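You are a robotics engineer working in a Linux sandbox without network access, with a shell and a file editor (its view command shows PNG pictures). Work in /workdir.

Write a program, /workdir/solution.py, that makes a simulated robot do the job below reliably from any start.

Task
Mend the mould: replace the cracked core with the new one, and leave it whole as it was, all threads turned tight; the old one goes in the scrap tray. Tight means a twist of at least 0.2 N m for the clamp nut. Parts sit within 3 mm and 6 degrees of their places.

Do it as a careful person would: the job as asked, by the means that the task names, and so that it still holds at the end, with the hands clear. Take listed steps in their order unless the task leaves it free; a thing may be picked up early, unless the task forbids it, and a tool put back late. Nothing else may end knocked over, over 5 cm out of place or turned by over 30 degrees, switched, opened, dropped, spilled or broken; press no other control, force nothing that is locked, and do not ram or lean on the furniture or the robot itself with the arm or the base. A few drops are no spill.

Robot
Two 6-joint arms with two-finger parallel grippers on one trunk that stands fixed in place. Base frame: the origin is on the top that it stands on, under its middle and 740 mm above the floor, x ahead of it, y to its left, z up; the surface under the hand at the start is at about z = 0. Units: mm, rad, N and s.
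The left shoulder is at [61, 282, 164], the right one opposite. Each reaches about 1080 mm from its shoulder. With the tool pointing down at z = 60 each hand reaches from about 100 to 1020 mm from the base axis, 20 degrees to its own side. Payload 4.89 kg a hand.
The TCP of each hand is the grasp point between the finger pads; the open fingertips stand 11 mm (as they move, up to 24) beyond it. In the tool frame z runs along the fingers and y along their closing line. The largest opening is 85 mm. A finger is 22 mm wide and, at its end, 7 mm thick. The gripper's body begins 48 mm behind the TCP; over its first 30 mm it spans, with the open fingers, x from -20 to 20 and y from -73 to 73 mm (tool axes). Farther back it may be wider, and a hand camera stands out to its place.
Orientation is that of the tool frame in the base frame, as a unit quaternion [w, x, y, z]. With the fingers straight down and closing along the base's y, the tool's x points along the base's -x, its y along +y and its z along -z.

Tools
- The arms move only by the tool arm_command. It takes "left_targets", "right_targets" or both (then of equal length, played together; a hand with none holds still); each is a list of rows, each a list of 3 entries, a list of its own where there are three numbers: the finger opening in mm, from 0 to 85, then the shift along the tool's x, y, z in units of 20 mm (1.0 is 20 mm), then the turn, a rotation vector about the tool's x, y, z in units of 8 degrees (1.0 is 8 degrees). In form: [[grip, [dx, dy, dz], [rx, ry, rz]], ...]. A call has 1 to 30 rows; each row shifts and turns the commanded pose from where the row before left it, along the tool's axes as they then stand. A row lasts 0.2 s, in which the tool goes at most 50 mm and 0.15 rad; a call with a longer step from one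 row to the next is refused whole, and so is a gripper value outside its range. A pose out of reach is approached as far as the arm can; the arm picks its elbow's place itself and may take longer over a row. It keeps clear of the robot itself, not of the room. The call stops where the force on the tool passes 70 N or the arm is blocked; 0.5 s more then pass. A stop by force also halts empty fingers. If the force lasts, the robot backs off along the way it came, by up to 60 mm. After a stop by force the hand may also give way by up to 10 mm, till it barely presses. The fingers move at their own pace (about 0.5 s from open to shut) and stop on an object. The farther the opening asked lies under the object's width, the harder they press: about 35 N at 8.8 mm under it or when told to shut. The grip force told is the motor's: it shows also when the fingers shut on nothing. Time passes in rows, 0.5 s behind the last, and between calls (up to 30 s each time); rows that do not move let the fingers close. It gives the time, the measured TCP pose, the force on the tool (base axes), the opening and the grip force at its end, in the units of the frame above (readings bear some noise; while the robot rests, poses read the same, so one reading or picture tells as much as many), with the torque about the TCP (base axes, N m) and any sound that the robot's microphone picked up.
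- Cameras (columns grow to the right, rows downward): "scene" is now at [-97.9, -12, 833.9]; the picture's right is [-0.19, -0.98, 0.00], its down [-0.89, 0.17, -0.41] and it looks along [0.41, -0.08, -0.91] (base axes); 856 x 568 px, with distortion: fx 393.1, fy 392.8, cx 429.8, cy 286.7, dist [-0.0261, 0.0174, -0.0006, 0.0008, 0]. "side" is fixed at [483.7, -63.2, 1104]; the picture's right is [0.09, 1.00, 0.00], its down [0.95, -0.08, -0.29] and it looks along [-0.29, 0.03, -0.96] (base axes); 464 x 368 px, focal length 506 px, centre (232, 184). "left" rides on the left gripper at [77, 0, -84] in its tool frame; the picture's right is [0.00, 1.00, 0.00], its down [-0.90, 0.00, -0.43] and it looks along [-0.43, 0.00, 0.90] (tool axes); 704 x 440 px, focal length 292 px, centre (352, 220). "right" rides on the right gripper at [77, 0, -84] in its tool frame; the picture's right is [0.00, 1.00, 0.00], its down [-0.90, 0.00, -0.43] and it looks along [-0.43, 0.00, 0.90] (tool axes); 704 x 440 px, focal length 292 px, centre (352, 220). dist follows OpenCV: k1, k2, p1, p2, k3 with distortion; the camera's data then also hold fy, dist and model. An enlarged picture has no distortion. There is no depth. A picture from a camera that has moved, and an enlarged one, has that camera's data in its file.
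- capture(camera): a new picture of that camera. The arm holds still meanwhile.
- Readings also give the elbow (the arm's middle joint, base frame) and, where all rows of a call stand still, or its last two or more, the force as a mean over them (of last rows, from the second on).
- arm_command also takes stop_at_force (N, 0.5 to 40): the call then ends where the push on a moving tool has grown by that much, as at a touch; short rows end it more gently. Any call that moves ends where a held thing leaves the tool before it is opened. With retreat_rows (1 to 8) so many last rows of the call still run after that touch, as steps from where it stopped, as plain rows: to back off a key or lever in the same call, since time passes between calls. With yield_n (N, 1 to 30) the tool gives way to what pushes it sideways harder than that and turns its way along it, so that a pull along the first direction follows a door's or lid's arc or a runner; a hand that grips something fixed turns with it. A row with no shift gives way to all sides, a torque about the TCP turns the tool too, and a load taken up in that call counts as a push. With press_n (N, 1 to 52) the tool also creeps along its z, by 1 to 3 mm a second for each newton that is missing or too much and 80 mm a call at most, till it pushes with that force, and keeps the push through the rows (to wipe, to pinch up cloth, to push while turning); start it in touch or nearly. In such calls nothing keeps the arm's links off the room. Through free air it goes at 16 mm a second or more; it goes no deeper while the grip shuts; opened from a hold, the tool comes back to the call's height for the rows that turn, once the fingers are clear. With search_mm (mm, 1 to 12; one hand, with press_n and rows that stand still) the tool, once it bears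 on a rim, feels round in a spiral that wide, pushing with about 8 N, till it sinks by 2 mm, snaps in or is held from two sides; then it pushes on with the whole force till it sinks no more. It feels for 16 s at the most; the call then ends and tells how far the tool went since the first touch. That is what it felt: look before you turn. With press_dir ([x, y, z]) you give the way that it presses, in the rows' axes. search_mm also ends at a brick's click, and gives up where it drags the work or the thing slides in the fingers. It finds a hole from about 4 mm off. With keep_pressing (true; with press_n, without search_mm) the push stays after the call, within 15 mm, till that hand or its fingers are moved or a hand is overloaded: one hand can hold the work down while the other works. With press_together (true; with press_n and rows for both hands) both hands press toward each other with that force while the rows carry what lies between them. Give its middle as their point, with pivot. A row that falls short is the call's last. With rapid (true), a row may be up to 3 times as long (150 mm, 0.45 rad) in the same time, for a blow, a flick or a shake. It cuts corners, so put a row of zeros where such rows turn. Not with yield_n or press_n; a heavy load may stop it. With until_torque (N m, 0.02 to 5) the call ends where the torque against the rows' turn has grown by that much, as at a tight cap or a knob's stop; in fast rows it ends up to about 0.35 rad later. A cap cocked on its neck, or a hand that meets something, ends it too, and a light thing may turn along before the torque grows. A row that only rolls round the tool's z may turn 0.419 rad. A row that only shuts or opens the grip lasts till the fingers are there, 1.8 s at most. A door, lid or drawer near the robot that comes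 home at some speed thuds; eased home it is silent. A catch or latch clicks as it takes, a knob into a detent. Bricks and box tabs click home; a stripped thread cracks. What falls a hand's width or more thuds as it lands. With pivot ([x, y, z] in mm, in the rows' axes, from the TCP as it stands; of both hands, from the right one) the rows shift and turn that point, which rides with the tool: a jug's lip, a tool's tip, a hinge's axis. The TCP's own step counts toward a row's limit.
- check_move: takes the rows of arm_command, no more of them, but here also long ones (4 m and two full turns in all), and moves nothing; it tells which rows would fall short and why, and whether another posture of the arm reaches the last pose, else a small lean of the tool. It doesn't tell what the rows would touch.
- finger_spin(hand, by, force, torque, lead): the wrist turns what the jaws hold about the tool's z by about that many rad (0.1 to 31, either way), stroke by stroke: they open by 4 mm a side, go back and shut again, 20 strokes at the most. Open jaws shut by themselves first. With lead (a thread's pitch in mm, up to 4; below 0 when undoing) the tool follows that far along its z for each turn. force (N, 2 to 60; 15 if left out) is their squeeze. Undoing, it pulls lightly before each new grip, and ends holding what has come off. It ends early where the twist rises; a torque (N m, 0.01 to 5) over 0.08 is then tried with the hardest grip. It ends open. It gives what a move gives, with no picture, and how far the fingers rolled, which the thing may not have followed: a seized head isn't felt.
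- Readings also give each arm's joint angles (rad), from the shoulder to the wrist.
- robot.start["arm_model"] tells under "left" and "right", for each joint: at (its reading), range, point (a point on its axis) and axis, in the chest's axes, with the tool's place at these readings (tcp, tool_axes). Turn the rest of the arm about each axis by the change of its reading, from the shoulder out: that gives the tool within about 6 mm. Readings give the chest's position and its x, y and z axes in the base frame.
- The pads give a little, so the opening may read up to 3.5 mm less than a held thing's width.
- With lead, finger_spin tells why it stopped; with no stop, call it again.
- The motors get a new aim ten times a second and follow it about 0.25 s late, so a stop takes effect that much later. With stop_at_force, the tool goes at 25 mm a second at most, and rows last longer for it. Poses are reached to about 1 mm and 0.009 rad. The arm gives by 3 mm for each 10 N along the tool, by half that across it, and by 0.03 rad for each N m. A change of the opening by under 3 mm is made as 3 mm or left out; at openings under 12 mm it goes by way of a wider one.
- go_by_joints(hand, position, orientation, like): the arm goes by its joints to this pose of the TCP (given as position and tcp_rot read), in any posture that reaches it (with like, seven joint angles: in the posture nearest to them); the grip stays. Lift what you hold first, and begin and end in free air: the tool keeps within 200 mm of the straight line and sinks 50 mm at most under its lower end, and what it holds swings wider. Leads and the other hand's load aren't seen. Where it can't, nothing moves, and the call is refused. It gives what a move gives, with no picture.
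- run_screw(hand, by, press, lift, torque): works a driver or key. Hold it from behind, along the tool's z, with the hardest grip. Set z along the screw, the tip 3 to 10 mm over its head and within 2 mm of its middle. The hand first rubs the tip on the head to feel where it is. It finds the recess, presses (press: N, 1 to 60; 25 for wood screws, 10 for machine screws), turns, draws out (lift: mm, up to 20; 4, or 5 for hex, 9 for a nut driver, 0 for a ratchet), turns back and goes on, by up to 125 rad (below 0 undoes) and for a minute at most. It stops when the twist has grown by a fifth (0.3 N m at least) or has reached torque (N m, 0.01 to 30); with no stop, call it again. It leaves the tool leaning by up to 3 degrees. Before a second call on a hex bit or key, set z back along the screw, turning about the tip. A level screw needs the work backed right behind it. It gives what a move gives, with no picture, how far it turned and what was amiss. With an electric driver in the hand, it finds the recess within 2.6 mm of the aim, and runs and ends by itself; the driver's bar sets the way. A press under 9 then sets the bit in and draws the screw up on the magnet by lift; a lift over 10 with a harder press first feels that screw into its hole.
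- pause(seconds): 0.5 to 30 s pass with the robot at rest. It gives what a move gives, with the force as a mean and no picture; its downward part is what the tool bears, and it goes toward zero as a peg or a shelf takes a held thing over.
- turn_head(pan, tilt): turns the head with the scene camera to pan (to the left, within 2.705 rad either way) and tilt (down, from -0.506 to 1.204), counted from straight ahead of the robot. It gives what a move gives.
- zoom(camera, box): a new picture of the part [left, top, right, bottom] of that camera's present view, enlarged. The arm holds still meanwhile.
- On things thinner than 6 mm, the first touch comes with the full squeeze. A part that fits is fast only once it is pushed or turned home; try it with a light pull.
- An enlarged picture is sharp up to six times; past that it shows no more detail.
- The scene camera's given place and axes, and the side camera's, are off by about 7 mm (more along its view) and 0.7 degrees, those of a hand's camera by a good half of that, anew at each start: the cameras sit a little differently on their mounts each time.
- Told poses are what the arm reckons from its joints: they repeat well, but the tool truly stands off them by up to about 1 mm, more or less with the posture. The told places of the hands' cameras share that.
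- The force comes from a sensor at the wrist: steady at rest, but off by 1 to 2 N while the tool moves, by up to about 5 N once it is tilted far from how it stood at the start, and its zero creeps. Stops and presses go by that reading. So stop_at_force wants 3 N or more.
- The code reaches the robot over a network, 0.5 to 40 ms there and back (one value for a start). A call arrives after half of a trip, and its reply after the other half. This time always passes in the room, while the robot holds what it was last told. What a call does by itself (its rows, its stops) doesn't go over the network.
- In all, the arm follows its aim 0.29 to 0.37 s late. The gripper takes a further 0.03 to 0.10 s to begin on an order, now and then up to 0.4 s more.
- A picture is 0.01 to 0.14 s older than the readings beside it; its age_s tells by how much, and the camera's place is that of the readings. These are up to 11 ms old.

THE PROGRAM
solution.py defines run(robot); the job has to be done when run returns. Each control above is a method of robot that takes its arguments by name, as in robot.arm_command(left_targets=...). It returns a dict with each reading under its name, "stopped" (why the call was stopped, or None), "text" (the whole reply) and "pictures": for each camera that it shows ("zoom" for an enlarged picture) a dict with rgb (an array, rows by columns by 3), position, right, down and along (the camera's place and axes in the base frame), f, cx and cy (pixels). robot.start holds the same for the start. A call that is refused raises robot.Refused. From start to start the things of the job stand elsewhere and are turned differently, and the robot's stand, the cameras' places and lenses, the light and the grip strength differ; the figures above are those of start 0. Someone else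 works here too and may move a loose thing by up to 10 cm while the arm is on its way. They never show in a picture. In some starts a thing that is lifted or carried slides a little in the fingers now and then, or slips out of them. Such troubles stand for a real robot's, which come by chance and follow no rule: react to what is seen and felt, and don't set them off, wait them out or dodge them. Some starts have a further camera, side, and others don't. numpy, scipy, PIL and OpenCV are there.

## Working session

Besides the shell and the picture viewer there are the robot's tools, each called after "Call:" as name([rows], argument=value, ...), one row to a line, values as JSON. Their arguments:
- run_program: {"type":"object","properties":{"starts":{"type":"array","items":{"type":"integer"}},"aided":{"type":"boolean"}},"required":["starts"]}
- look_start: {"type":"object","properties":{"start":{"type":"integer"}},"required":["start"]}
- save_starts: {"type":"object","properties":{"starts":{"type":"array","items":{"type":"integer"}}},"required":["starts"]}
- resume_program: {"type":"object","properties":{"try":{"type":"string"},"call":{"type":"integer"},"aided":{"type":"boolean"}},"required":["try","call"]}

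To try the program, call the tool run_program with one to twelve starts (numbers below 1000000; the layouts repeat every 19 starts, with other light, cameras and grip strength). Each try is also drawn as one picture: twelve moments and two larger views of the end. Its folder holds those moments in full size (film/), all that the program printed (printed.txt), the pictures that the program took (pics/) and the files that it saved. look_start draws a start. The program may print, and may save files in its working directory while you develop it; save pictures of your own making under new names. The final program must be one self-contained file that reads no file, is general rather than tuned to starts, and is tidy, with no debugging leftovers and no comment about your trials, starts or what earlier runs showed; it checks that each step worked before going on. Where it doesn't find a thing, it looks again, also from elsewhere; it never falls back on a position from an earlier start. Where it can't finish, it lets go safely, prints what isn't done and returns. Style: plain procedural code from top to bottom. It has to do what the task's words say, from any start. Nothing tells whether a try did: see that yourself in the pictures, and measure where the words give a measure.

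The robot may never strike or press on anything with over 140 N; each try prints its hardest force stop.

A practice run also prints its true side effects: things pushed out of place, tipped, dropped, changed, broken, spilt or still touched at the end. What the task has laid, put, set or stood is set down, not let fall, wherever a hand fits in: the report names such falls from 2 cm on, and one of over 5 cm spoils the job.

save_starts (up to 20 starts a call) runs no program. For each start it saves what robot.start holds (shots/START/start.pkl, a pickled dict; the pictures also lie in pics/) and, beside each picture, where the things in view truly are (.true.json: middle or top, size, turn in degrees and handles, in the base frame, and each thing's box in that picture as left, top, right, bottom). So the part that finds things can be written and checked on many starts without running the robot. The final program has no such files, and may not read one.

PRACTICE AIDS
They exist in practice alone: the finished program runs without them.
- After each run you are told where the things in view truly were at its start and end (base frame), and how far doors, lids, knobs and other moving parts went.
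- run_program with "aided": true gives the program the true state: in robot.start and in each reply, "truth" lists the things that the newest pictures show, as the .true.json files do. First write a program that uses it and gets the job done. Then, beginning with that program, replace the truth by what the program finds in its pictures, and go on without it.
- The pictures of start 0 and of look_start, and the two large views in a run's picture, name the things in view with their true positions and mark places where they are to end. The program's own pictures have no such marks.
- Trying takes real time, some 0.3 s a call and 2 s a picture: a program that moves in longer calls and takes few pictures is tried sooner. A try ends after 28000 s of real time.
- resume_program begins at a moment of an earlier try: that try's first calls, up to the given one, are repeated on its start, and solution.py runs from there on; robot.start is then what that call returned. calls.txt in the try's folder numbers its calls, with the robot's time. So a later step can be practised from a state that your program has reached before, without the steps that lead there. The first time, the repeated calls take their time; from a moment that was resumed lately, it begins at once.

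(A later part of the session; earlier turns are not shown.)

View /tmp/e.png

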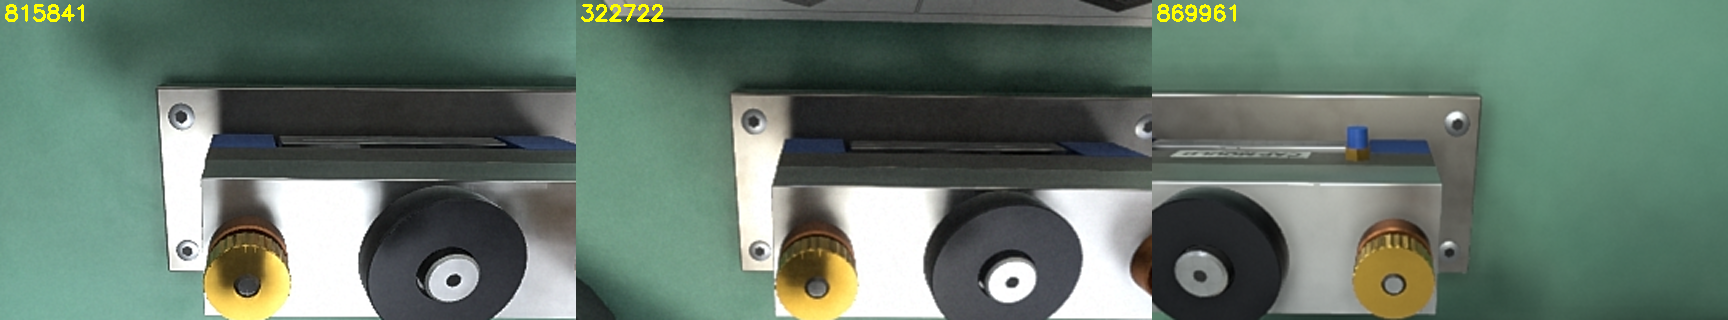

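```bash
cd /workdir; cmp solution.py runs/037_start869961/solution.py && echo same; grep -nE "truth|open\(|pickle|imwrite|json" solution.py; awk 'length>120' solution.py | wc -l
```

```text
same
0
```

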